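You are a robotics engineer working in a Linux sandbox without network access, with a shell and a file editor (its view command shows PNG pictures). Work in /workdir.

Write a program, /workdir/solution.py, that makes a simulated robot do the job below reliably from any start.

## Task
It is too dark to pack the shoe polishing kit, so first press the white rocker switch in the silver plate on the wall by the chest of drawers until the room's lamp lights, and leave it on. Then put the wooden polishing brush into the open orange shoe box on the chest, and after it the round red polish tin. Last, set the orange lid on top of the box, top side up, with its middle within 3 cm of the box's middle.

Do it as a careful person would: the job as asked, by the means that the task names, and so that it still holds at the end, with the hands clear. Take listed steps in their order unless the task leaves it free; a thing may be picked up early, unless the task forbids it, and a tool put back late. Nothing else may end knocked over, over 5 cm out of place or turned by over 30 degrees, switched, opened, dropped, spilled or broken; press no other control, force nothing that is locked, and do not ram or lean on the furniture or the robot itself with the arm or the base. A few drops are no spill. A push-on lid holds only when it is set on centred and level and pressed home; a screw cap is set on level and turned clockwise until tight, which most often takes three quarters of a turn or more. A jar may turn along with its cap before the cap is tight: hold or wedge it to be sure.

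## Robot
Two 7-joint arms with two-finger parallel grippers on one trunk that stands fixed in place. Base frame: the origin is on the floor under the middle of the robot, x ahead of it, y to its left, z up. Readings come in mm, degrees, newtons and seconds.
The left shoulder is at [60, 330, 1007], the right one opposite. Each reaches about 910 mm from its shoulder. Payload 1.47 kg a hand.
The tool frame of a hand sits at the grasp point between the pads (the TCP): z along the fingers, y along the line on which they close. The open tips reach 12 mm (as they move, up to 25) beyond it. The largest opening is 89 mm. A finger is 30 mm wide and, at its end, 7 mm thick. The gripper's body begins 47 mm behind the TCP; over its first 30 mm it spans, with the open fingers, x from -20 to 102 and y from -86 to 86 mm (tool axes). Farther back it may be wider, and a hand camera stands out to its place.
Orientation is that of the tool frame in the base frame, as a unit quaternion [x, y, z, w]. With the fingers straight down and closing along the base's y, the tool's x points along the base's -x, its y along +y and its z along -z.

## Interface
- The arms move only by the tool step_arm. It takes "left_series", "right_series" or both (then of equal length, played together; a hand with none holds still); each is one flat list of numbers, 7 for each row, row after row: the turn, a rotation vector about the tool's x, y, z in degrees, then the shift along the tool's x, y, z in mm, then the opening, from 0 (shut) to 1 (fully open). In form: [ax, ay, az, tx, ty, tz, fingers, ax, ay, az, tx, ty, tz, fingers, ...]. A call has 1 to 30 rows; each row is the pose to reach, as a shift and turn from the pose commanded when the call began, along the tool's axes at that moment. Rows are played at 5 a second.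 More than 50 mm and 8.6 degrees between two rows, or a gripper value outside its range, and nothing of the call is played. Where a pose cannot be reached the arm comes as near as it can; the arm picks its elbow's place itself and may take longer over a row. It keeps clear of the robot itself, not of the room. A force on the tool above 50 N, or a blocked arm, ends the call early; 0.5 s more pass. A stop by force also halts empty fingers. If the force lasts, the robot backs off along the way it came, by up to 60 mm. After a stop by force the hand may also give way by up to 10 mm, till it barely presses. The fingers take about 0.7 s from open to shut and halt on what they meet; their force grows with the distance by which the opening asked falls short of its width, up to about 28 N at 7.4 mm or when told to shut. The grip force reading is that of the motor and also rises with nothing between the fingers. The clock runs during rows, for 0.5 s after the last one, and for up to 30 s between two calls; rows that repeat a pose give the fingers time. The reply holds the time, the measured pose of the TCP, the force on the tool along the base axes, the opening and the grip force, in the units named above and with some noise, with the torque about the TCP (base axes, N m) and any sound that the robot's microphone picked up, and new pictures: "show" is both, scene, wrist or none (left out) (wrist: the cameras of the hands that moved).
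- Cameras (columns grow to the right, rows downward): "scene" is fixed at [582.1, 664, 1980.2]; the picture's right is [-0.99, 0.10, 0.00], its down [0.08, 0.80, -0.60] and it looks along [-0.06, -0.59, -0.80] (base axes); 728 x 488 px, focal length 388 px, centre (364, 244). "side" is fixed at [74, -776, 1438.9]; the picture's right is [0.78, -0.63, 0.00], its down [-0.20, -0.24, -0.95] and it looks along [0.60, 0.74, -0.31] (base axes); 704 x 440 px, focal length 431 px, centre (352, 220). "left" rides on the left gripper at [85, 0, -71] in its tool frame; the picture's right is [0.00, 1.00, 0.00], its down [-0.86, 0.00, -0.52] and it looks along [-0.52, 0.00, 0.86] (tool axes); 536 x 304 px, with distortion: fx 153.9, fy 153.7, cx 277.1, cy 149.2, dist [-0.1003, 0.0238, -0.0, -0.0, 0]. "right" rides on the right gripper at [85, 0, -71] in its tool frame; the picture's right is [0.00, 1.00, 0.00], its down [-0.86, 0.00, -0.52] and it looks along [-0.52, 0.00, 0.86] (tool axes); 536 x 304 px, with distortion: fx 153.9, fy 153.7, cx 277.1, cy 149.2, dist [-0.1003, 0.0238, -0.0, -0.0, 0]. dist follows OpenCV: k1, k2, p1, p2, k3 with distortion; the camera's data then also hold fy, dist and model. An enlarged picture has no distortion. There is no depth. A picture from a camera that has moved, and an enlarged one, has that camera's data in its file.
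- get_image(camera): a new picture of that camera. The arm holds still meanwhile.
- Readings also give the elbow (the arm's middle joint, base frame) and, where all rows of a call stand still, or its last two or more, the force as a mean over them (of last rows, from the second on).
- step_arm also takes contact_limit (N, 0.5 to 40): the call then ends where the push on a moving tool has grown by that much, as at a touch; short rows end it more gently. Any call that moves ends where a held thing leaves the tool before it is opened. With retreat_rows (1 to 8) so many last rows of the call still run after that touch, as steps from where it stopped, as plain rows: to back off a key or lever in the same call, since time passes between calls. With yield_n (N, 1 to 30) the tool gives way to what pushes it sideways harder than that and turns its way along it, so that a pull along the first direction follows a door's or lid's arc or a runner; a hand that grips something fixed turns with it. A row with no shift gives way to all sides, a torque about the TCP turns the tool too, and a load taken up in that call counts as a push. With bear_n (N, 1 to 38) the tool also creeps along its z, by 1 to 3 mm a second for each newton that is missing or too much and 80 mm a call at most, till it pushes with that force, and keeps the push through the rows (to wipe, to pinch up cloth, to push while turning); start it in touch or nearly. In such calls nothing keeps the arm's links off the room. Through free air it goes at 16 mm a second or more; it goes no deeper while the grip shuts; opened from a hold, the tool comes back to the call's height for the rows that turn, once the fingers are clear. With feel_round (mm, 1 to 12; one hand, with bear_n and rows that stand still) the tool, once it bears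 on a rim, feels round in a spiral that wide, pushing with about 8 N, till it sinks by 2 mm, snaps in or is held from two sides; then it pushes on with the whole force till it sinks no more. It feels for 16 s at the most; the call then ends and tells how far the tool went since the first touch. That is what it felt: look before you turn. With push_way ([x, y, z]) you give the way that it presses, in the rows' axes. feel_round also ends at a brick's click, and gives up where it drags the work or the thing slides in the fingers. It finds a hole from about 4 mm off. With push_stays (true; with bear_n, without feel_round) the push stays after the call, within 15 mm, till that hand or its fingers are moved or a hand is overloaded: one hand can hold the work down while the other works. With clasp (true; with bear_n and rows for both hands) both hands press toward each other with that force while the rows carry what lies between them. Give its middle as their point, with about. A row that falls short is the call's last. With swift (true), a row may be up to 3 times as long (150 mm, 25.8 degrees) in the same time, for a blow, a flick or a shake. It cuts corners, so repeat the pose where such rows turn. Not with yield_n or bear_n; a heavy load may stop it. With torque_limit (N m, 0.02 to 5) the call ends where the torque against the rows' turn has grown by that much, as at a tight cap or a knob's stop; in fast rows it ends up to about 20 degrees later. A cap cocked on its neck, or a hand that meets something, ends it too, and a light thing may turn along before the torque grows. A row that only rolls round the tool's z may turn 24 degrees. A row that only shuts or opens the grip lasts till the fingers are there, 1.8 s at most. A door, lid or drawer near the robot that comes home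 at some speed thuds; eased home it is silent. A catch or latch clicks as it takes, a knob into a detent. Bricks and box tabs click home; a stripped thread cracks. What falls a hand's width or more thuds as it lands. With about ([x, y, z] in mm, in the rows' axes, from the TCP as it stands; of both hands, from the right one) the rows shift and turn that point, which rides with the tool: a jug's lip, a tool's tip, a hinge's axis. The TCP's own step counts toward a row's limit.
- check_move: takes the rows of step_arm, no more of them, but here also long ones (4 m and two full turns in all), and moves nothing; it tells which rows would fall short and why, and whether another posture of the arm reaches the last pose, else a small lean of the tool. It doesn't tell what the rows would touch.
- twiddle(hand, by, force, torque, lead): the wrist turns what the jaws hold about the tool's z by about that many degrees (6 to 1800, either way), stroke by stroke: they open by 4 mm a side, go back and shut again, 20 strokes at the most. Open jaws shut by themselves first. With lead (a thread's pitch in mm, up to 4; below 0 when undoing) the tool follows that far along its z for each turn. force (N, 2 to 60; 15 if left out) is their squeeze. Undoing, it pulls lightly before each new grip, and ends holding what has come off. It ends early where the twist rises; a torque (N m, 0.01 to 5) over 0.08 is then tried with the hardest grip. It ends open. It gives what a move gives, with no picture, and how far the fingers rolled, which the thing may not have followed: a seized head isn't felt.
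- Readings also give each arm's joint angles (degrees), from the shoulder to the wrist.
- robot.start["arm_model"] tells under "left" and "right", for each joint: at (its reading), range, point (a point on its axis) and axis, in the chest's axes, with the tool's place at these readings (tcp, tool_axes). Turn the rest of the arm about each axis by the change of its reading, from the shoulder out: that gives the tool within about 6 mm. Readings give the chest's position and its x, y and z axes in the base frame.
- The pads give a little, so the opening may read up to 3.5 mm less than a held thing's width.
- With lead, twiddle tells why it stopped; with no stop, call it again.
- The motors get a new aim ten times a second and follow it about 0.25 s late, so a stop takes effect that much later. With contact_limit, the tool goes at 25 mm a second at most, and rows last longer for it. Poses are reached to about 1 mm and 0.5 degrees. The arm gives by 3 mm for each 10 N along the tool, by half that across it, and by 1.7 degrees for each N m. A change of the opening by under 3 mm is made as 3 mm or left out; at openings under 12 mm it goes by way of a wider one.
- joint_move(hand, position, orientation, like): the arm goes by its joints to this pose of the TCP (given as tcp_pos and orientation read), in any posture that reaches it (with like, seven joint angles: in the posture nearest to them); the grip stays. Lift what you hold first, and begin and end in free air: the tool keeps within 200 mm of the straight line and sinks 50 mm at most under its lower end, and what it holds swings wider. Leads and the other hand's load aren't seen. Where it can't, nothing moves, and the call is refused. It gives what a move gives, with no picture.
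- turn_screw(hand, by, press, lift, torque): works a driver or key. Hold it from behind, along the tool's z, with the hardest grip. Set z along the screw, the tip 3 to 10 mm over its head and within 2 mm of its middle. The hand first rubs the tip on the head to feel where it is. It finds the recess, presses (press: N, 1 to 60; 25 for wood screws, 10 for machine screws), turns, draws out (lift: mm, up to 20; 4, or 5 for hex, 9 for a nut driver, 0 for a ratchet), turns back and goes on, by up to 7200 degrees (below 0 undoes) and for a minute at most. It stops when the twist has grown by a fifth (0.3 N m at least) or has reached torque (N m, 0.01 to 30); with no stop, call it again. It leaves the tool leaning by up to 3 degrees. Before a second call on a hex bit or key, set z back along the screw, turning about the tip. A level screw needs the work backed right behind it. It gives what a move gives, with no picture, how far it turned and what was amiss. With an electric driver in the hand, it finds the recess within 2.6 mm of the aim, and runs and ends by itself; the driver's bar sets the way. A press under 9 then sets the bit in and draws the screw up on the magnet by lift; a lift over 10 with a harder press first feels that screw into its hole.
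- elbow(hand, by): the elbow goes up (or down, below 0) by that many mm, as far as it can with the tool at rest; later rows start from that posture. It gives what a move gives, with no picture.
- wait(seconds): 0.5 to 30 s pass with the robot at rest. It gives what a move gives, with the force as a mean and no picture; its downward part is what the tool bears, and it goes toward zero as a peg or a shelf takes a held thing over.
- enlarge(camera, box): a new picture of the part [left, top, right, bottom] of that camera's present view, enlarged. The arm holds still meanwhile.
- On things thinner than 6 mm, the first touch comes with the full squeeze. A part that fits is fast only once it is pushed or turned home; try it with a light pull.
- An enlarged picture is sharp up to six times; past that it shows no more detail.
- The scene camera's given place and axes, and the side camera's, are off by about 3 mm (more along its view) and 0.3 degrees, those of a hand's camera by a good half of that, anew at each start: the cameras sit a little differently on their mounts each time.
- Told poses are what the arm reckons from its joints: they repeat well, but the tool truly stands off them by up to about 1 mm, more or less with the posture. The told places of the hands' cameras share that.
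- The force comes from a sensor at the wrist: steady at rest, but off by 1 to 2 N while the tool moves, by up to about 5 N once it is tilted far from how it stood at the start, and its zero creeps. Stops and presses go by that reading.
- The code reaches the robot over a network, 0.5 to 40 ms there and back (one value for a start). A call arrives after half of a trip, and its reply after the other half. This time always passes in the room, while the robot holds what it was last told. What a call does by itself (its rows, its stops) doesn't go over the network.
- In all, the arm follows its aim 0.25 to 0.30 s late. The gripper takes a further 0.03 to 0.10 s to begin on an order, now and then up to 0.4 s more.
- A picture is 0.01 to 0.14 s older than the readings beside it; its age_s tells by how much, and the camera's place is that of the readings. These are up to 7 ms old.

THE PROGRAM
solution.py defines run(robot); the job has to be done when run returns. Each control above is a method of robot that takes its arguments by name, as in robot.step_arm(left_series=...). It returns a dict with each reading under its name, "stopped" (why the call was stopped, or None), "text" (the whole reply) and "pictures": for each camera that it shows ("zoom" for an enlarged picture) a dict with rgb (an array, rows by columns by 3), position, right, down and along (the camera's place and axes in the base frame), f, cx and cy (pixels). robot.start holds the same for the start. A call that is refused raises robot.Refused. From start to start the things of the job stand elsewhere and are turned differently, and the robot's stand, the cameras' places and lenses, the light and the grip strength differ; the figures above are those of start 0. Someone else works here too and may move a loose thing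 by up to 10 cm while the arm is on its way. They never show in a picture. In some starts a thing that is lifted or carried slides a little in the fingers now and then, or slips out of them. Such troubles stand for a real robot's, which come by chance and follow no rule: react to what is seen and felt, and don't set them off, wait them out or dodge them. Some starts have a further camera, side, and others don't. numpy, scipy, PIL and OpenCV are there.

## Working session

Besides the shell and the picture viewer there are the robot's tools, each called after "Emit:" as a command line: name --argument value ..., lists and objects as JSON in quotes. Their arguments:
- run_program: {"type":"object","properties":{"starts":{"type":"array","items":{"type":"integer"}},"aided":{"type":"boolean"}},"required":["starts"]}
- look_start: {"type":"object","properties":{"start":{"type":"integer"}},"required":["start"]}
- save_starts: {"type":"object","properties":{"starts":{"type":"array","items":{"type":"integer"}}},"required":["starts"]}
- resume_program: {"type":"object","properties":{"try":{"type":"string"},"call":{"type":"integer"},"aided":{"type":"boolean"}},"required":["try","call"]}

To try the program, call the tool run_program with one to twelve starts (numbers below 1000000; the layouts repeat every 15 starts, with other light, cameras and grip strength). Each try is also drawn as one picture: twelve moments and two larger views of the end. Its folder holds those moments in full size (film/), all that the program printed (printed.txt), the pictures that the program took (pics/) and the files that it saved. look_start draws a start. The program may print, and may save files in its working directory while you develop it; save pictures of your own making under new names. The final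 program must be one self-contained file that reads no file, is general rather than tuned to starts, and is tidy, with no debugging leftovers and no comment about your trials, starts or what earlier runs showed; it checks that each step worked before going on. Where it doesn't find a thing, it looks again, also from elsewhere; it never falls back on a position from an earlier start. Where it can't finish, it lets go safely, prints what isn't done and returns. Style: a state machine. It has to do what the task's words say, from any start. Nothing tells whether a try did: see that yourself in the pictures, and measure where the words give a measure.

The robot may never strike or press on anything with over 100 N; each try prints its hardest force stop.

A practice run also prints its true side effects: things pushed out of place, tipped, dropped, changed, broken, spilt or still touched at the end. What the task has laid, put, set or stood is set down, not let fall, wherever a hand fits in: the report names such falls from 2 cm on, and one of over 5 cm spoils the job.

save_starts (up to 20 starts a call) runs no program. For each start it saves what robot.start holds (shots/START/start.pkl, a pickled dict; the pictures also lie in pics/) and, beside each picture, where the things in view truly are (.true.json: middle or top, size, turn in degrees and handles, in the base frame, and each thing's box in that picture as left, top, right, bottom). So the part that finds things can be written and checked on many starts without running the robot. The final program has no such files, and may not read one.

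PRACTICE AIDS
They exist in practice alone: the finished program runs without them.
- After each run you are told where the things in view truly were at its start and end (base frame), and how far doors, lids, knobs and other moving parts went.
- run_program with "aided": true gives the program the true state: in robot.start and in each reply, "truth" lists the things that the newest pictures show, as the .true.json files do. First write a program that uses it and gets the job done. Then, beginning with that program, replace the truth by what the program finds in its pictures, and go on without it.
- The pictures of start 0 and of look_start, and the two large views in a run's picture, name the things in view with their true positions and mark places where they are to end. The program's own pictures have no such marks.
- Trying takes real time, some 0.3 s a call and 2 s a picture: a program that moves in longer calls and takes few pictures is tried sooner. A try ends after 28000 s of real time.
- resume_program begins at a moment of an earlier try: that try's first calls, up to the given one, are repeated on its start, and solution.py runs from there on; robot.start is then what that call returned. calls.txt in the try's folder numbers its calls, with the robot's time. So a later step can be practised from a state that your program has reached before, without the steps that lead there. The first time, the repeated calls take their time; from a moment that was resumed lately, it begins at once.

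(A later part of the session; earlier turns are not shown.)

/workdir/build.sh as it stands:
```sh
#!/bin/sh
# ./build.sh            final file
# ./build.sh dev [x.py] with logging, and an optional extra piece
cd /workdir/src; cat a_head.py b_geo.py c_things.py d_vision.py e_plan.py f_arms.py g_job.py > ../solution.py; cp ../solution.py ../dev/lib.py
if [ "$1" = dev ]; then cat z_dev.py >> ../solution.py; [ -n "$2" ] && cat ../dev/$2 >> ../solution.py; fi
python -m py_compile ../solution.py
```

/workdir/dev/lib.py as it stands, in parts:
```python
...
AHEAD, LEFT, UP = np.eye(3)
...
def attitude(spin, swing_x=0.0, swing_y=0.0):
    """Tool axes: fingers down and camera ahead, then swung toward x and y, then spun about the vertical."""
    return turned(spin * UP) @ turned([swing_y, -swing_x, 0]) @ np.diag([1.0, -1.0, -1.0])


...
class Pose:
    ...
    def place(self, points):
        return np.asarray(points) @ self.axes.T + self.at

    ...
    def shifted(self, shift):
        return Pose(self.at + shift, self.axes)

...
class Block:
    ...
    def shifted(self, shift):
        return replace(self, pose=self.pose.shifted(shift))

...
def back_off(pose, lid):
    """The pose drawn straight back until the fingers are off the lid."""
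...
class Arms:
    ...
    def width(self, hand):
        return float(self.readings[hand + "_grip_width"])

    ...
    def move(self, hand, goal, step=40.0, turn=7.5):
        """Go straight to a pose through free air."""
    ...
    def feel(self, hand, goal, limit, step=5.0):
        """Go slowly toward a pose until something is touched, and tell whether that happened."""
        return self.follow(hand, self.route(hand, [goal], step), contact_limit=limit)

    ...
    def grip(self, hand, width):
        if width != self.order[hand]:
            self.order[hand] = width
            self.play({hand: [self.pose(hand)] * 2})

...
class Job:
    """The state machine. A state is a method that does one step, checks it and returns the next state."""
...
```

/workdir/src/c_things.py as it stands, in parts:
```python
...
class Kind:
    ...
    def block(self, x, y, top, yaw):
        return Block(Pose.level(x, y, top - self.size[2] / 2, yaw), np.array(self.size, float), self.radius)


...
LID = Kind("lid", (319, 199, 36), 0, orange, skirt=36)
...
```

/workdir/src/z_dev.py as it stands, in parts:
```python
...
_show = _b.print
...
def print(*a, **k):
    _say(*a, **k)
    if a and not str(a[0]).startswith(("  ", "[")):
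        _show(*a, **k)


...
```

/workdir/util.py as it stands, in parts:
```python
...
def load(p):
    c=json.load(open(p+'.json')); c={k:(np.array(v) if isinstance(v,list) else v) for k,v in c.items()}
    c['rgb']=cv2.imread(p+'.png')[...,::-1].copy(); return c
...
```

```bash
cd /workdir/runs/021_start0 && grep -n "reach_lid" log.txt | head -2; awk '/> find_lid/{f=1} f' log.txt | grep -v "search\|enlarge" | head -42 | cut -c1-270
```

```text
204:  > find_lid -> reach_lid [1.2s]
208:  > reach_lid -> pinch_lid [1.1s]
  > next_goal -> find_lid [0.0s]
   median 56.0 truth: brush [557.0, 20.0, 882.0] -140.0; box [622.0, 30.0, 918.0] 180.0; tin [694.0, 65.0, 875.0] -175.0; lid [622.0, 320.0, 878.0] 90.0; #106 get_image {'camera': 'left'}
  > refine lid -> (<[621.5, 320.6, 874.6] yaw -89.6>, 0.985) [0.1s]
  > find lid -> <[621.5, 320.6, 878.0] yaw -89.6> [0.8s]
   median 87.0 truth: brush [557.0, 20.0, 882.0] -140.0; box [622.0, 30.0, 918.0] 180.0; tin [694.0, 65.0, 875.0] -175.0; lid [622.0, 320.0, 878.0] 90.0; #108 get_image {'camera': 'right'}
  > refine box -> (<[623.5, 30.7, 915.1] yaw 0.2>, 0.949) [0.1s]
  > find box -> <[623.5, 30.7, 918.0] yaw 0.2> [0.2s]
   median 65.0 truth: brush [557.0, 20.0, 882.0] -140.0; box [622.0, 30.0, 918.0] 180.0; tin [694.0, 65.0, 875.0] -175.0; lid [622.0, 320.0, 878.0] 90.0; #110 get_image {'camera': 'left'}
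  > refine box -> (<[622.5, 32.1, 918.4] yaw 0.4>, 0.890) [0.1s]
  > look_again left box -> True [0.2s]
  > find_lid -> reach_lid [1.2s]
  > choose -> <plan left [560.4, 477.7, 880.0] [60.0, -0.0, -90.0] w=66 m=25.4> [0.0s]
#113 t=142 step_arm  | l n=2 [443.5, 320.6, 1195.3] [-0.0, 31.0, -0.0] w=66.0 F=[0.8, 0.7, 0.3] q=[-12.0, -40.0, 8.0, 126.0, 8.0, 63.0, -6.0]  
#115 t=146 step_arm  | l n=20 [490.5, 518.1, 969.7] [60.0, 0.0, -90.0] w=66.0 F=[1.7, 0.4, 0.2] q=[-8.0, 13.0, -48.0, 141.0, 99.0, 95.0, -58.0]  
  > reach_lid -> pinch_lid [1.1s]
   median 98.0 truth: brush [557.0, 20.0, 882.0] -140.0; box [622.0, 30.0, 918.0] 180.0; tin [694.0, 65.0, 875.0] -175.0; lid [622.0, 320.0, 878.0] 90.0; #116 get_image {'camera': 'right'}
  > refine lid -> (<[623.8, 321.5, 871.8] yaw -89.8>, 1.000) [0.1s]
  > look_again right lid -> True [0.2s]
#118 t=151 step_arm {'contact_limit': 4} | l n=18 [491.3, 517.3, 881.1] [60.0, 0.0, -90.0] w=66.0 F=[1.6, 0.4, 0.2] q=[-14.0, 32.0, -41.0, 137.0, 106.0, 106.0, -69.0]  
   median 89.0 truth: brush [557.0, 20.0, 882.0] -140.0; box [622.0, 30.0, 918.0] 180.0; tin [694.0, 65.0, 875.0] -175.0; lid [622.0, 320.0, 878.0] 90.0; drawer [514.0, 100.0, 733.0] None; #119 get_image {'camera': 'right'}
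  > refine lid -> (<[623.5, 321.2, 872.0] yaw -89.8>, 1.000) [0.1s]
  > look_again right lid -> True [0.2s]
#121 t=155 step_arm {'contact_limit': 4} | l n=16 [559.6, 476.5, 879.3] [60.0, 0.0, -90.0] w=66.0 F=[1.5, 0.5, 0.0] q=[-7.0, 32.0, -36.0, 135.0, 116.0, 99.0, -66.0]  
#122 t=156 step_arm  | l n=2 [559.9, 476.7, 879.3] [60.0, 0.0, -90.0] w=35.6 F=[1.5, 0.4, 0.5] q=[-8.0, 32.0, -36.0, 134.0, 116.0, 99.0, -66.0]  
#123 t=158 step_arm  | l n=6 [559.9, 477.1, 1017.9] [60.0, -0.0, -90.0] w=33.5 F=[1.7, 0.2, -0.1] q=[-2.0, 5.0, -40.0, 137.0, 106.0, 81.0, -52.0]  
   median 109.0 truth: brush [557.0, 20.0, 882.0] -140.0; box [622.0, 30.0, 918.0] 180.0; tin [694.0, 65.0, 875.0] -175.0; lid [619.0, 328.0, 948.0] 88.0; #124 get_image {'camera': 'right'}
  > refine box -> (<[623.7, 30.7, 915.0] yaw 0.2>, 0.934) [0.1s]
  > look_again right box -> True [0.2s]
  > pinch_lid -> lay_lid [0.6s]
  > choose -> <plan left [666.5, 163.5, 995.3] [0.0, 0.0, -90.0] w=66 m=7.0> [0.0s]
#128 t=161 step_arm  | l n=12 [667.4, 163.0, 1017.9] [1.0, -1.0, -90.0] w=33.1 F=[0.7, -0.2, 1.0] q=[6.0, 42.0, -21.0, 86.0, 96.0, 106.0, -35.0]  
   median 103.0 truth: brush [456.0, -226.0, 882.0] -134.0; box [520.0, -210.0, 918.0] -175.0; tin [589.0, -167.0, 875.0] -170.0; lid [567.0, 39.0, 947.0] 28.0; drawer [514.0, 100.0, 733.0] None; #129 get_image {'camera': 'right'}
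  > refine lid -> (<[557.5, 29.3, 999.0] yaw 29.8>, 0.000) [0.1s]
  > look_again right lid -> None [0.2s]
#131 t=162 step_arm {'contact_limit': 2.5} | l n=13 [667.2, 163.5, 1017.7] [1.0, -1.0, -90.0] w=33.1 F=[0.7, -0.6, 0.9] q=[6.0, 42.0, -21.0, 86.0, 96.0, 106.0, -35.0] stopped in row 3 (left hand): the force on the tool changed by as much as w 
#132 t=164 step_arm {'contact_limit': 2.5} | l n=13 [668.0, 163.1, 1016.2] [1.0, -1.0, -90.0] w=33.1 F=[1.4, -0.2, 1.6] q=[6.0, 42.0, -20.0, 86.0, 96.0, 106.0, -35.0] stopped in row 3 (left hand): the force on the tool changed by as much as w 
#133 t=165 step_arm  | l n=2 [668.0, 163.5, 1015.7] [-0.0, 0.0, -90.0] w=66.0 F=[1.1, -0.6, -0.4] q=[6.0, 42.0, -21.0, 86.0, 95.0, 106.0, -36.0]  
#134 t=166 step_arm  | l n=5 [667.4, 243.4, 1016.1] [-0.0, 0.0, -90.0] w=66.0 F=[1.0, -0.7, 0.4] q=[-2.0, 45.0, -21.0, 80.0, 92.0, 113.0, -35.0]  
  > lay_lid -> find_lid [0.3s]
#136 t=169 step_arm  | l n=12 [442.0, 320.8, 1194.3] [0.0, 31.0, 0.0] w=66.0 F=[0.5, 0.8, 0.1] q=[8.0, -40.0, -3.0, 126.0, -5.0, 63.0, 6.0]  
#137 t=170 step_arm  | l n=2 [441.8, 320.0, 1194.3] [0.0, 31.0, 0.0] w=88.8 F=[0.4, 0.5, 0.1] q=[8.0, -40.0, -3.0, 126.0, -5.0, 63.0, 6.0]  
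   median 83.0 truth: brush [456.0, -226.0, 882.0] -134.0; box [520.0, -211.0, 918.0] -175.0; tin [589.0, -167.0, 875.0] -170.0; lid [551.0, 159.0, 878.0] 61.0; #138 get_image {'camera': 'right'}
```

View /workdir/runs/021_start0/film.png

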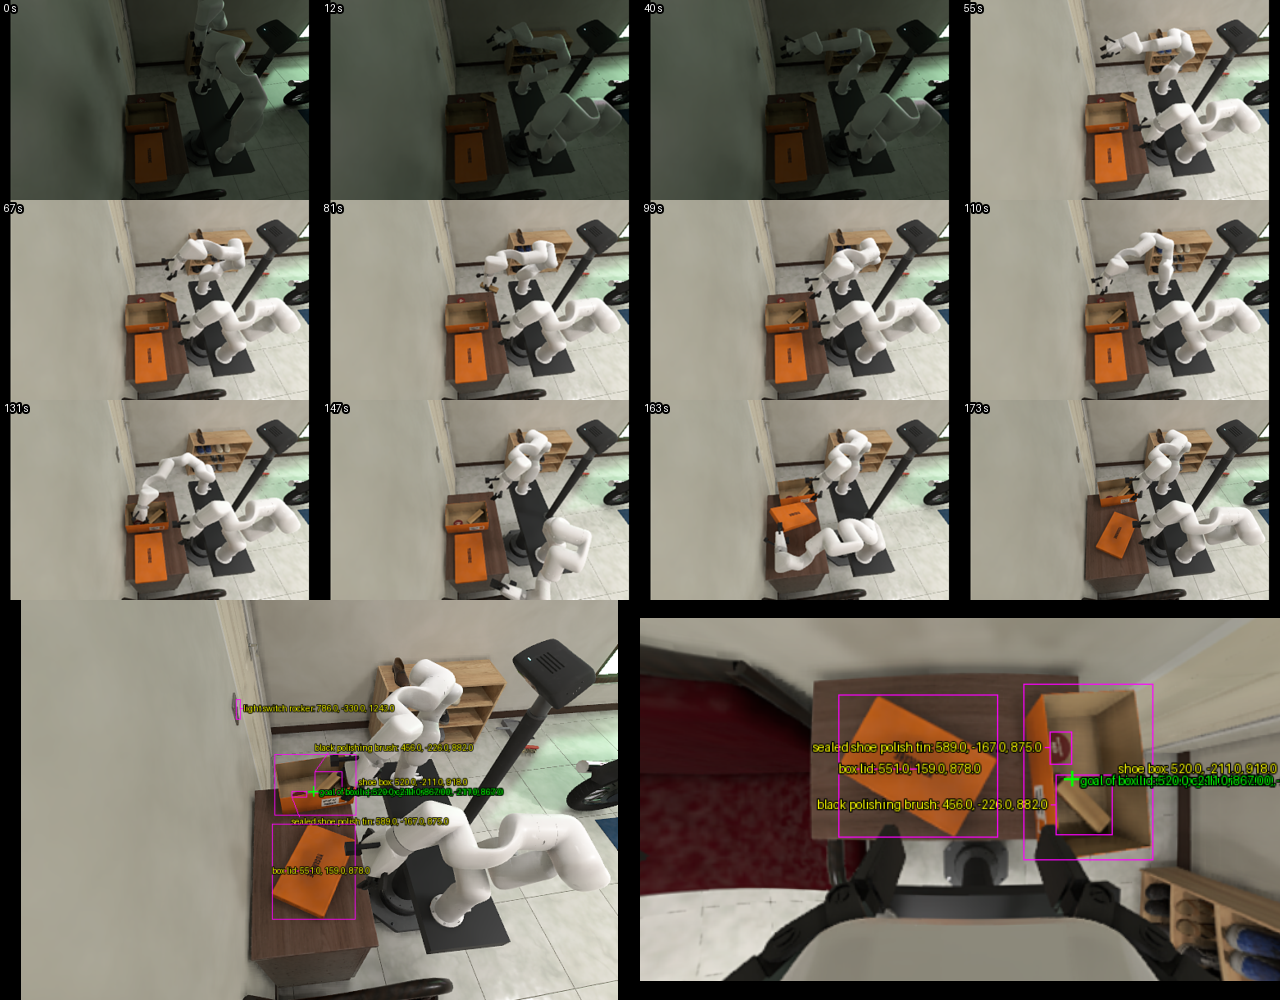

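```bash
cd /workdir/runs; echo START3; grep -n "truth" 021_start3/log.txt | awk -F'truth:' '{print $2}' | cut -c1-200 | sed 's/drawer[^;]*;//g' | awk '{k=$0; sub(/#.*/,"",k); if(k!=p) print; p=k}' | head -20; grep -B12 -A3 "Trying" 021_start3/log.txt | grep -v "search\|enlarge" | cut -c1-260; echo START9;  grep -m1 -B32 -A3 "Trying" 021_start9/log.txt | grep -v "search\|enlarge" | cut -c1-290
```

```text
START3
 brush [426.0, 100.0, 878.0] 78.0; box [635.0, 86.0, 918.0] 179.0; tin [714.0, -119.0, 871.0] 26.0; lid [598.0, 370.0, 878.0] 90.0; #6 get_image {'camera': 'right'}
 brush [426.0, 100.0, 878.0] 78.0; box [635.0, 86.0, 918.0] 179.0; tin [714.0, -119.0, 871.0] 26.0; lid [598.0, 370.0, 878.0] 90.0;  #43 get_image {'camera': 'left'}
 brush [426.0, 100.0, 878.0] 78.0; box [622.0, 28.0, 918.0] 179.0; tin [714.0, -119.0, 871.0] 26.0; lid [598.0, 370.0, 878.0] 90.0; #53 get_image {'camera': 'right'}
 brush [426.0, 100.0, 878.0] 78.0; box [622.0, 28.0, 918.0] 179.0; tin [714.0, -119.0, 871.0] 26.0; lid [598.0, 370.0, 878.0] 90.0;  #69 get_image {'camera': 'left'}
 brush [426.0, 100.0, 878.0] 78.0; box [622.0, 28.0, 918.0] 179.0; tin [714.0, -119.0, 871.0] 26.0; lid [598.0, 370.0, 878.0] 90.0;  drawer [514.0, 150.0, 555.0] None
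 brush [425.0, 101.0, 1020.0] 78.0; box [622.0, 28.0, 918.0] 179.0; tin [714.0, -119.0, 871.0] 26.0; lid [598.0, 370.0, 878.0] 90.0;  #79 get_image {'camera': 'right'
 brush [694.0, 35.0, 1023.0] 49.0; box [622.0, 28.0, 918.0] 179.0; tin [714.0, -119.0, 871.0] 26.0; lid [598.0, 370.0, 878.0] 90.0;  #83 get_image {'camera': 'left'}
 brush [695.0, 36.0, 882.0] 49.0; box [622.0, 28.0, 918.0] 179.0; tin [714.0, -119.0, 871.0] 26.0; lid [598.0, 370.0, 878.0] 90.0; #92 get_image {'camera': 'right'}
 brush [695.0, 36.0, 882.0] 49.0; box [622.0, 28.0, 918.0] 179.0; tin [714.0, -119.0, 871.0] 26.0; lid [598.0, 370.0, 878.0] 90.0;  #105 get_image {'camera': 'left'}
 brush [695.0, 36.0, 882.0] 49.0; box [622.0, 28.0, 918.0] 179.0; tin [714.0, -119.0, 1011.0] 26.0; lid [598.0, 370.0, 878.0] 90.0;  #115 get_image {'camera': 'right'
 brush [695.0, 36.0, 882.0] 49.0; box [622.0, 28.0, 918.0] 179.0; tin [567.0, 65.0, 1014.0] 65.0; lid [598.0, 370.0, 878.0] 90.0;  #120 get_image {'camera': 'left'}
 brush [695.0, 36.0, 882.0] 49.0; box [622.0, 28.0, 918.0] 179.0; tin [568.0, 66.0, 875.0] 65.0; lid [598.0, 370.0, 878.0] 90.0; #129 get_image {'camera': 'right'}
 brush [695.0, 36.0, 882.0] 49.0; box [622.0, 28.0, 918.0] 179.0; tin [568.0, 66.0, 875.0] 65.0; lid [598.0, 370.0, 878.0] 90.0;  #144 get_image {'camera': 'right'}
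 brush [695.0, 36.0, 882.0] 49.0; box [622.0, 28.0, 918.0] 179.0; tin [568.0, 66.0, 875.0] 65.0; lid [598.0, 369.0, 1019.0] 90.0; #149 get_image {'camera': 'right'}
 brush [695.0, 36.0, 882.0] 49.0; box [622.0, 28.0, 918.0] 179.0; tin [568.0, 66.0, 875.0] 65.0; lid [561.0, 27.0, 1015.0] 34.0;  #154 get_image {'camera': 'right'}
 brush [695.0, 36.0, 882.0] 49.0; box [622.0, 28.0, 918.0] 179.0; tin [568.0, 66.0, 875.0] 65.0; lid [560.0, 27.0, 994.0] 34.0; #163 get_image {'camera': 'right'}
 brush [687.0, 28.0, 882.0] 49.0; box [614.0, 20.0, 918.0] 179.0; tin [560.0, 58.0, 875.0] 65.0; lid [614.0, 20.0, 963.0] -1.0; #188 get_image {'camera': 'right'}
   median 69.0 truth: brush [426.0, 100.0, 878.0] 78.0; box [635.0, 86.0, 918.0] 179.0; tin [714.0, -119.0, 871.0] 26.0; lid [598.0, 370.0, 878.0] 90.0; drawer [514.0, 150.0, 733.0] None; #43 get_image {'camera': 'left'}
  > refine box -> (<[635.4, 87.0, 918.9] yaw -0.7>, 0.956) [0.1s]
  > look_again left box -> True [0.2s]
   median 72.0 truth: brush [426.0, 100.0, 878.0] 78.0; box [635.0, 86.0, 918.0] 179.0; tin [714.0, -119.0, 871.0] 26.0; lid [598.0, 370.0, 878.0] 90.0; drawer [514.0, 150.0, 733.0] None; #45 get_image {'camera': 'right'}
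  > refine brush -> (<[425.9, 99.1, 878.5] yaw 78.2>, 1.000) [0.1s]
  > look_again right brush -> True [0.3s]
#47 t=77 step_arm {'contact_limit': 4} | r n=20 [417.4, 94.2, 968.3] [84.0, 29.0, -22.0] w=72.0 F=[0.0, -0.3, 1.3] q=[69.0, -2.0, -20.0, 134.0, -11.0, 11.0, -24.0] stopped in row 19 (right hand): the force on the tool changed by as much as 
#48 t=78 step_arm {'contact_limit': 4} | r n=4 [417.6, 94.2, 967.9] [84.0, 29.0, -22.0] w=72.0 F=[0.0, 0.0, 0.4] q=[69.0, -1.0, -19.0, 135.0, -11.0, 11.0, -25.0] stopped in row 3 (right hand): the force on the tool changed by as much as  
Trying to put the brush into the box: the fingers touched something on their way to the brush.
#49 t=82 step_arm {'contact_limit': 10} | r n=17 [417.9, 93.6, 1050.1] [84.0, 29.0, -22.0] w=72.0 F=[-0.2, -0.4, -0.1] q=[68.0, -8.0, -18.0, 127.0, -10.0, 25.0, -26.0]  
  > recover -> find_item [0.0s]
#51 t=85 step_arm  | r n=14 [443.0, 87.0, 1194.9] [0.0, 31.0, 0.0] w=72.0 F=[-0.5, -0.4, 0.0] q=[63.0, 5.0, -6.0, 83.0, -26.0, 76.0, 60.0]  
START9
  > refine lid -> (<[543.0, 77.0, 991.4] yaw 28.9>, 0.970) [0.1s]
  > find lid -> <[543.0, 77.0, 994.0] yaw 28.9> [0.8s]
   median 61.0 truth: brush [546.0, 83.0, 882.0] -140.0; box [610.0, 80.0, 918.0] -180.0; tin [716.0, 102.0, 875.0] -1.0; lid [544.0, 78.0, 994.0] 29.0; #139 get_image {'camera': 'left'}
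  > refine lid -> (<[546.0, 77.5, 993.2] yaw 28.9>, 0.853) [0.1s]
  > look_again left lid -> True [0.2s]
#142 t=170 step_arm  | r n=7 [313.2, -179.1, 1085.9] [0.0, 31.0, -0.0] w=88.8 F=[0.0, 1.2, -0.5] q=[101.0, -69.0, -24.0, 145.0, -55.0, 98.0, 82.0]  
   median 105.0 truth: brush [546.0, 83.0, 882.0] -140.0; box [610.0, 80.0, 918.0] -180.0; tin [716.0, 102.0, 875.0] -1.0; lid [544.0, 78.0, 994.0] 29.0; #143 get_image {'camera': 'right'}
  > refine box -> (<[611.0, 77.6, 918.0] yaw 0.1>, 1.000) [0.1s]
  > measure_covered_box -> (<[611.0, 77.6, 918.0] yaw 0.1>, 1.000) [0.1s]
  > find_lid -> clasp_lid [1.1s]
#146 t=174 step_arm  | r n=12 [613.3, -50.1, 1018.0] [-61.0, -0.0, -0.0] w=88.8 F=[-0.1, 1.2, 0.2] q=[171.0, -47.0, -113.0, 64.0, -42.0, 93.0, 108.0]  
#148 t=177 step_arm  | l n=12 [475.2, 202.8, 1019.0] [-61.0, 0.0, -0.0] w=88.8 F=[1.0, 0.4, 0.3] q=[27.0, -8.0, -9.0, 117.0, -1.0, 71.0, -43.0]  
#149 t=179 step_arm {'contact_limit': 3} | r n=6 [606.8, -34.4, 993.5] [-61.0, -0.0, 0.0] w=88.8 F=[-0.2, 1.2, 0.6] q=[170.0, -47.0, -113.0, 69.0, -43.0, 88.0, 111.0]  
#150 t=181 step_arm {'contact_limit': 3} | l n=6 [482.9, 189.0, 994.2] [-61.0, -0.0, 0.0] w=88.8 F=[0.7, 0.6, 0.2] q=[27.0, -6.0, -8.0, 119.0, -1.0, 67.0, -42.0]  
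#151 t=182 step_arm  | r n=4 [601.4, -25.8, 994.3] [-61.0, -0.0, -0.0] w=88.8 F=[-0.3, 0.9, 0.5] q=[172.0, -48.0, -113.0, 68.0, -43.0, 90.0, 111.0] | l n=4 [487.6, 179.7, 993.8] [-61.0, -0.0, -0.0] w=88.8 F=[0.5, 0.6, -0.2] q=[28.0, -4.0, -8.0, 117.0, -1.0, 68.0, -41.0]  
  > clasp_lid -> seat_lid [0.1s]
#152 t=184 step_arm {'bear_n': 6} | r n=5 [601.3, -25.3, 994.2] [-62.0, 0.0, -0.0] w=88.8 F=[3.5, -4.9, 1.2] q=[172.0, -48.0, -113.0, 68.0, -43.0, 90.0, 112.0] | l n=5 [490.1, 177.8, 995.1] [-61.0, -0.0, -0.0] w=88.8 F=[-3.1, 6.7, 1.0] q=[28.0, -3.0, -8.0, 116.0, -1.0, 68.0, -41.0]  
#153 t=189 step_arm {'bear_n': 6} | r n=22 [607.5, -35.0, 1004.0] [-90.0, 0.0, -0.0] w=88.8 F=[0.3, -5.0, 0.2] q=[173.0, -45.0, -117.0, 66.0, -40.0, 90.0, 138.0] | l n=22 [606.9, 196.9, 1003.7] [-90.0, 0.0, 0.0] w=88.8 F=[-0.2, 6.6, -0.2] q=[22.0, 17.0, -10.0, 89.0, 3.0, 74.0, -78.0]  
#154 t=190 step_arm {'bear_n': 6} | r n=26 [613.3, -30.0, 1011.5] [-91.0, 2.0, -1.0] w=88.8 F=[0.6, -2.8, 0.8] q=[176.0, -54.0, -106.0, 56.0, -52.0, 100.0, 141.0] | l n=26 [618.0, 203.0, 1005.1] [-90.0, 3.0, -2.0] w=88.8 F=[-0.5, 3.3, -0.9] q=[19.0, 21.0, -10.0, 84.0, 6.0, 77.0, -82.0]  
#155 t=192 step_arm {'bear_n': 6, 'contact_limit': 4} | r n=27 [614.2, -29.0, 997.9] [-91.0, 2.0, -1.0] w=88.8 F=[0.0, 0.0, 0.4] q=[175.0, -55.0, -106.0, 59.0, -53.0, 98.0, 142.0] | l n=27 [618.0, 203.0, 990.5] [-91.0, 2.0, -2.0] w=88.8 F=[0.2, 0.8, -0.6] q=[19.0, 21.0, -9.0, 86.0, 6.0, 75
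#156 t=194 step_arm  | r n=4 [614.2, -63.0, 1042.7] [-91.0, 2.0, -1.0] w=88.8 F=[-0.8, 0.9, 0.2] q=[172.0, -52.0, -104.0, 56.0, -51.0, 103.0, 138.0] | l n=4 [618.1, 237.5, 1036.3] [-90.0, 3.0, -2.0] w=88.8 F=[-0.1, 0.5, 0.2] q=[16.0, 20.0, -10.0, 80.0, 6.0, 82.0, -85.0]  
  > seat_lid -> find_lid [0.0s]
#158 t=197 step_arm  | l n=15 [443.2, 369.3, 1195.0] [0.0, 31.0, -0.0] w=88.8 F=[0.7, 0.2, -0.4] q=[-2.0, -39.0, -4.0, 125.0, 1.0, 63.0, -6.0]  
#159 check right hand would fall short: row 1, 2, 3, 4, 5, 6 (row 1: joint 1 at its end (1 is at the shoulder); short by 7.0 mm and 2.0 degrees; another posture of the arm reaches the last pose)
#160 check right hand would fall short: row 1, 2, 3, 4, 5, 6, 7, 8 (row 1: joint 1 at its end (1 is at the shoulder); short by 52.0 mm and 0.0 degrees; another posture of the arm reaches the last pose)
#161 check right hand would fall short: row 1, 2, 3, 4, 5, 6, 7, 8, 9, 10 (row 1: joint 1 at its end (1 is at the shoulder); short by 46.0 mm and 0.0 degrees; another posture of the arm reaches the last pose)
#162 check right hand would fall short: row 1, 2, 3 (row 1: joint 1 at its end (1 is at the shoulder); short by 52.0 mm and 0.0 degrees; another posture of the arm reaches the last pose)
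#163 check right hand would fall short: row 1, 2, 3, 4, 5, 8, 9, 10, 11, 12, 13, 14, 15 (row 1: joint 1 at its end (1 is at the shoulder); short by 46.0 mm and 0.0 degrees; another posture of the arm reaches the last pose)
#164 check right hand would fall short: row 1, 2, 3, 4, 5, 6, 7, 8, 9, 10, 11, 12, 13, 14, 15, 16, 17, 18 (row 1: joint 1 at its end (1 is at the shoulder); short by 66.0 mm and 0.0 degrees; another posture of the arm reaches the last pose)
Trying to set the lid on the box: the right hand has no clear way.
#165 t=198 step_arm {'contact_limit': 10} | r n=2 [613.5, -63.0, 1050.2] [-91.0, 2.0, -1.0] w=88.8 F=[-0.1, 0.3, 0.2] q=[173.0, -51.0, -104.0, 55.0, -51.0, 104.0, 138.0]  
  > recover -> find_lid [0.0s]
#166 check right hand would fall short: row 1, 2, 3, 4, 5, 6 (row 1: joint 1 at its end (1 is at the shoulder); short by 15.0 mm and 6.0 degrees; another posture of the arm reaches the last pose)
```

```bash
cd /workdir/runs; echo START10;  grep -m1 -B22 -A3 "Trying" 021_start10/log.txt | grep -v "search\|enlarge" | cut -c1-260; grep -m2 -B42 "no clear way to put" 021_start10/log.txt | grep -v "search\|enlarge" | cut -c1-230 | awk '!/check/ || (++n%8==1)' | head -50; grep -h "measure_covered\|refine box" 021_start{1,2,3,9,10}/log.txt | grep -B1 measure | grep measure
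```

```text
START10
  > choose -> <plan right [685.0, -115.6, 892.3] [47.0, 30.0, -7.0] w=88.8 m=23.5> [0.0s]
#78 t=108 step_arm  | r n=8 [685.3, -113.2, 1032.9] [47.0, 30.0, -7.0] w=88.8 F=[0.1, -0.2, -0.2] q=[55.0, 21.0, -44.0, 96.0, 35.0, 42.0, -51.0]  
  > reach_item -> take_item [2.5s]
   median 62.0 truth: brush [522.0, 131.0, 882.0] -140.0; box [586.0, 130.0, 918.0] 180.0; tin [689.0, -113.0, 871.0] -172.0; lid [586.0, 420.0, 878.0] 90.0; #79 get_image {'camera': 'left'}
  > refine box -> (<[584.9, 131.4, 921.7] yaw 0.2>, 0.934) [0.1s]
  > look_again left box -> True [0.2s]
   median 122.0 truth: brush [522.0, 131.0, 882.0] -140.0; box [586.0, 130.0, 918.0] 180.0; tin [689.0, -113.0, 871.0] -172.0; lid [586.0, 420.0, 878.0] 90.0; #81 get_image {'camera': 'right'}
  > refine tin -> (<[688.6, -113.5, 871.0] yaw 0.0>, 1.000) [0.1s]
  > look_again right tin -> True [0.2s]
#83 t=113 step_arm {'contact_limit': 4} | r n=20 [684.6, -116.9, 937.5] [47.0, 30.0, -7.0] w=88.8 F=[0.0, 0.0, -0.1] q=[52.0, 26.0, -38.0, 104.0, 46.0, 32.0, -62.0]  
   median 100.0 truth: brush [522.0, 131.0, 882.0] -140.0; box [586.0, 130.0, 918.0] 180.0; tin [689.0, -113.0, 871.0] -172.0; lid [586.0, 420.0, 878.0] 90.0; drawer [464.0, 200.0, 733.0] None; #84 get_image {'camera': 'right'}
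  > refine tin -> (<[688.7, -113.5, 871.0] yaw 0.0>, 1.000) [0.1s]
  > look_again right tin -> True [0.2s]
#86 t=116 step_arm {'contact_limit': 4} | r n=10 [684.5, -115.7, 892.5] [47.0, 30.0, -7.0] w=88.8 F=[0.4, -0.2, -0.3] q=[48.0, 30.0, -33.0, 105.0, 52.0, 27.0, -67.0]  
#87 t=118 step_arm  | r n=2 [684.6, -116.2, 891.8] [47.0, 30.0, -7.0] w=0.0 F=[0.2, 0.1, -0.4] q=[48.0, 30.0, -33.0, 105.0, 52.0, 27.0, -67.0]  
#88 t=120 step_arm  | r n=2 [684.5, -116.2, 891.7] [47.0, 30.0, -7.0] w=88.8 F=[0.2, 0.2, -0.4] q=[48.0, 30.0, -33.0, 105.0, 52.0, 27.0, -67.0]  
Trying to put the tin into the box: the fingers missed the tin.
#89 t=127 step_arm {'contact_limit': 10} | r n=30 [685.1, -115.4, 1040.9] [47.0, 30.0, -7.0] w=88.8 F=[0.4, 0.1, -0.3] q=[55.0, 20.0, -44.0, 96.0, 34.0, 43.0, -50.0]  
#90 t=128 step_arm {'contact_limit': 10} | r n=2 [684.5, -116.4, 1049.7] [47.0, 30.0, -7.0] w=88.8 F=[0.4, -0.1, -0.3] q=[55.0, 20.0, -45.0, 95.0, 33.0, 44.0, -49.0]  
  > recover -> find_item [0.0s]
  > refine tin -> (<[693.3, -41.4, 871.0] yaw -0.0>, 1.000) [0.1s]
  > look_again right tin -> True [0.2s]
#112 t=145 step_arm {'contact_limit': 4} | r n=10 [687.9, -44.8, 887.3] [30.0, 40.0, 0.0] w=88.8 F=[0.6, 0.1, -0.3] q=[157.0, -45.0, -128.0, 102.0, -76.0, 19.0, 45.0]  
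#113 t=147 step_arm  | r n=2 [687.6, -44.8, 887.5] [30.0, 40.0, -0.0] w=74.4 F=[0.5, 0.1, -0.3] q=[157.0, -45.0, -128.0, 102.0, -76.0, 19.0, 45.0]  
#114 t=148 step_arm  | r n=6 [687.6, -45.8, 1029.3] [30.0, 40.0, -0.0] w=74.4 F=[0.3, -0.1, -0.7] q=[146.0, -39.0, -109.0, 98.0, -57.0, 34.0, 28.0]  
  > take_item -> stow_item [0.5s]
   median 124.0 truth: brush [522.0, 131.0, 882.0] -140.0; box [586.0, 130.0, 918.0] 180.0; tin [694.0, -42.0, 1013.0] -167.0; lid [586.0, 420.0, 878.0] 90.0; drawer [464.0, 200.0, 733.0] None; #115 get_image {'camera': 'right'}
  > refine tin -> (<[693.8, -41.8, 1012.8] yaw 0.0>, 1.000) [0.1s]
  > look_again right tin -> True [0.1s]
#117 check right hand would fall short: row 2, 3, 4 (row 2: joint 1 at its end (1 is at the shoulder); short by 30.0 mm and 2.0 degrees; another posture of the arm reaches the last pose)
#125 check right hand would fall short: row 3, 4, 5 (row 3: joint 1 at its end (1 is at the shoulder); short by 21.0 mm and 0.0 degrees; another posture of the arm reaches the last pose)
#133 check right hand would fall short: row 2, 3, 4 (row 2: joint 1 at its end (1 is at the shoulder); short by 32.0 mm and 5.0 degrees; another posture of the arm reaches the last pose)
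#141 check right hand would fall short: row 2, 3, 4 (row 2: joint 1 at its end (1 is at the shoulder); short by 24.0 mm and 2.0 degrees; another posture of the arm reaches the last pose)
  > choose -> None [0.1s]
Trying to put the tin into the box: there is no clear way to put the tin down.
#147 t=151 step_arm {'contact_limit': 10} | r n=5 [687.8, -45.2, 1049.8] [30.0, 40.0, -0.0] w=74.4 F=[0.3, 0.0, -1.2] q=[146.0, -38.0, -107.0, 96.0, -55.0, 37.0, 26.0]  
  > recover -> find_item [0.0s]
  > find_item -> stow_item [0.0s]
   median 122.0 truth: brush [522.0, 131.0, 882.0] -140.0; box [586.0, 130.0, 918.0] 180.0; tin [694.0, -41.0, 1033.0] -167.0; lid [586.0, 420.0, 878.0] 90.0; #148 get_image {'camera': 'right'}
  > refine tin -> (<[694.2, -42.3, 1033.3] yaw 0.0>, 1.000) [0.1s]
  > look_again right tin -> True [0.1s]
#152 check right hand would fall short: row 2, 3, 4 (row 2: joint 1 at its end (1 is at the shoulder); short by 23.0 mm and 1.0 degrees; another posture of the arm reaches the last pose)
#160 check right hand would fall short: row 3 (row 3: joint 1 at its end (1 is at the shoulder); short by 5.0 mm and 0.0 degrees; another posture of the arm reaches the last pose)
#168 check right hand would fall short: row 2, 3, 4 (row 2: joint 1 at its end (1 is at the shoulder); short by 42.0 mm and 7.0 degrees; another posture of the arm reaches the last pose)
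#176 check right hand would fall short: row 2, 3, 4 (row 2: joint 1 at its end (1 is at the shoulder); short by 21.0 mm and 2.0 degrees; another posture of the arm reaches the last pose)
  > choose -> None [0.0s]
Trying to put the tin into the box: there is no clear way to put the tin down.
  > measure_covered_box -> (<[467.9, 21.7, 918.0] yaw 13.1>, 0.786) [0.1s]
  > measure_covered_box -> (<[620.6, 81.3, 918.0] yaw 1.2>, 1.000) [0.1s]
  > measure_covered_box -> (<[621.9, 31.5, 918.0] yaw -0.7>, 0.966) [0.1s]
  > measure_covered_box -> (<[611.0, 77.6, 918.0] yaw 0.1>, 1.000) [0.1s]
  > measure_covered_box -> (<[568.3, 135.6, 918.0] yaw 0.5>, 1.000) [0.1s]
```

```bash
cd /workdir && python - <<'EOF'
import pickle
s=pickle.load(open('shots/0/start.pkl','rb'))
m=s['arm_model']
for h in m:
    print(h, type(m[h]))
    print(m[h])
print([k for k in s])
EOF
cat > dev/x_droop.py <<'EOF'


def run(robot):
    job = Job(robot)
    arms = job.arms
    arms.order["left"] = 66
    lid = LID.block(622, 320, 896, 90)
    for aside, depth, slant in ((60, 2, 60), (60, 2, 60), (60, 8, 60), (90, 2, 60), (75, 2, 50), (0, 2, 0), (60, 2, 60)):
        truth = [t for t in robot.get_image(camera="scene")["truth"] if "lid" in t["name"]][0]
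        lid = LID.block(*truth["centre"][:2], 896, truth["yaw"])
        pose = Pose(lid.pose.place([159.5 - depth, aside, 2]), attitude(lid.pose.yaw - 90 + slant, 0, -90))
        if slant == 0:
            continue
        arms.move("left", back_off(pose, lid))
        arms.feel("left", pose, 6)
        arms.grip("left", 0)
        out = [arms.width("left"), arms.readings["left_finger_force"]]
        for rise in (10, 60, 140):
            arms.move("left", pose.shifted(rise * UP), 25)
            truth = [t for t in robot.get_image(camera="scene")["truth"] if "lid" in t["name"]][0]
            out += [(rise, arms.width("left"), truth["centre"][2], truth["tilt"], arms.readings["left_ft_torque"])]
        _show(aside, depth, slant, *out)
        arms.move("left", pose, 25)
        arms.grip("left", 66)
        arms.move("left", back_off(pose, lid))
EOF
./build.sh dev x_droop.py
```

```text
left <class 'dict'>
{'at': [26.93, 1.9, 16.81, 43.32, -0.77, 134.79, -136.42], 'range': [[-175.0, 175.0], [-116.0, 118.0], [-175.0, 175.0], [-3.0, 181.0], [-175.0, 175.0], [-95.0, 178.0], [-175.0, 175.0]], 'point': [[60.0, 330.0, 0.0], [60.0, 330.0, 0.0], [68.7, 325.6, 292.8], [106.6, 289.3, 291.2], [244.5, 161.3, 587.7], [244.5, 161.3, 587.7], [300.0, 109.2, 490.8]], 'axis': [[0.0, 0.0, -1.0], [0.4529, 0.8915, 0.0], [-0.0296, 0.015, -0.9994], [0.6913, 0.7226, -0.0096], [-0.5169, 0.4851, -0.7053], [0.6844, 0.7291, -0.0001], [-0.0008, 0.0009, 1.0]], 'slides': [False, False, False, False, False, False, False], 'tcp': [300.1, 109.1, 341.0], 'tool_axes': [[-1.0, -0.0067, -0.0008], [-0.0067, 1.0, -0.0009], [0.0008, -0.0009, -1.0]]}
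right <class 'dict'>
{'at': [53.29, -16.17, -10.46, 62.3, -4.01, 133.54, -139.58], 'range': [[-175.0, 175.0], [-116.0, 118.0], [-175.0, 175.0], [-3.0, 181.0], [-175.0, 175.0], [-95.0, 178.0], [-175.0, 175.0]], 'point': [[60.0, -330.0, 0.0], [60.0, -330.0, 0.0], [11.2, -395.4, 281.4], [48.5, -361.3, 295.8], [200.3, -238.9, 587.8], [200.3, -238.9, 587.8], [258.2, -189.5, 490.8]], 'axis': [[0.0, 0.0, 1.0], [-0.8016, 0.5978, 0.0], [-0.1665, -0.2232, 0.9605], [-0.6841, 0.7276, 0.0505], [0.5513, 0.4705, 0.689], [-0.6491, 0.7607, -0.0001], [0.0002, 0.0, -1.0]], 'slides': [False, False, False, False, False, False, False], 'tcp': [258.2, -189.6, 341.0], 'tool_axes': [[-1.0, -0.0009, -0.0002], [-0.0009, 1.0, 0.0], [0.0002, 0.0, -1.0]]}
['stopped', 'text', 'time_s', 'left_tcp_pos', 'left_orientation', 'left_force', 'left_ft_torque', 'left_grip_width', 'left_finger_force', 'left_joint angles', 'left_elbow', 'right_tcp_pos', 'right_orientation', 'right_force', 'right_ft_torque', 'right_grip_width', 'right_finger_force', 'right_joint angles', 'right_elbow', 'chest position', 'chest axes', 'pictures', 'arm_model']
```

Emit:
resume_program --try "021_start0" --call 118 --aided true

```text
start 0: the program crashed; ended at 177 s after 26 calls; force stops 0; side effects: chest is still touched; shoe box/cap is still touched; picture: runs/022_start0/film.png
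truly, at the start (base frame, mm): light switch rocker middle [786.0, -330.0, 1243.0], turned to -7.0 degrees (shut -7.0, open 7.0); black polishing brush middle [427.0, -156.0, 878.0], turned 146.0 degrees; shoe box middle [622.0, 30.0, 918.0], turned 180.0 degrees; sealed shoe polish tin middle [664.0, -157.0, 871.0], turned 142.0 degrees; box lid middle [622.0, 320.0, 878.0], turned 90.0 degrees
truly, at the end (base frame, mm): light switch rocker middle [786.0, -330.0, 1243.0], turned to 7.0 degrees (shut -7.0, open 7.0); black polishing brush middle [557.0, 20.0, 882.0], turned -140.0 degrees; shoe box middle [622.0, 30.0, 918.0], turned 180.0 degrees; sealed shoe polish tin middle [694.0, 65.0, 875.0], turned -175.0 degrees; box lid middle [626.0, 302.0, 888.0], turned 89.0 degrees; top chest drawer middle [514.0, 100.0, 733.0], slid to 0.0 (shut 0.0, open 313.0)
truly, parts that move: light switch rocker turns from -7 (shut) to 7 (open) degrees: -7 at the start, -7 to 7 on the way, 7 at the end; top chest drawer slides from 0 (shut) to 313 (open) mm: 0 at the start, 0 to 0 on the way, 0 at the end; second chest drawer slides from 0 (shut) to 313 (open) mm: 0 at the start, 0 to 0 on the way, 0 at the end
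60 2 60 35.6 27.8 (10, 35.6, 887.0, 1, [-0.03, -0.03, -0.16]) (60, 35.6, 939.0, 0, [-0.01, 0.01, -0.22]) (140, 34.8, 968.0, 19, [0.01, 0.01, -0.16])
60 2 60 35.6 27.6 (10, 35.6, 893.0, 1, [0.0, 0.02, -0.18]) (60, 35.6, 941.0, 1, [0.0, 0.03, -0.17]) (140, 35.6, 1022.0, 1, [0.01, 0.03, -0.17])
Traceback (most recent call last):
  File "solution.py", line 1476, in run
    arms.move("left", pose, 25)
    ~~~~~~~~~^^^^^^^^^^^^^^^^^^
  File "solution.py", line 841, in move
    raise Setback(f"the {hand} hand did not get to its place")
<run_path>.Setback: the left hand did not get to its place
```

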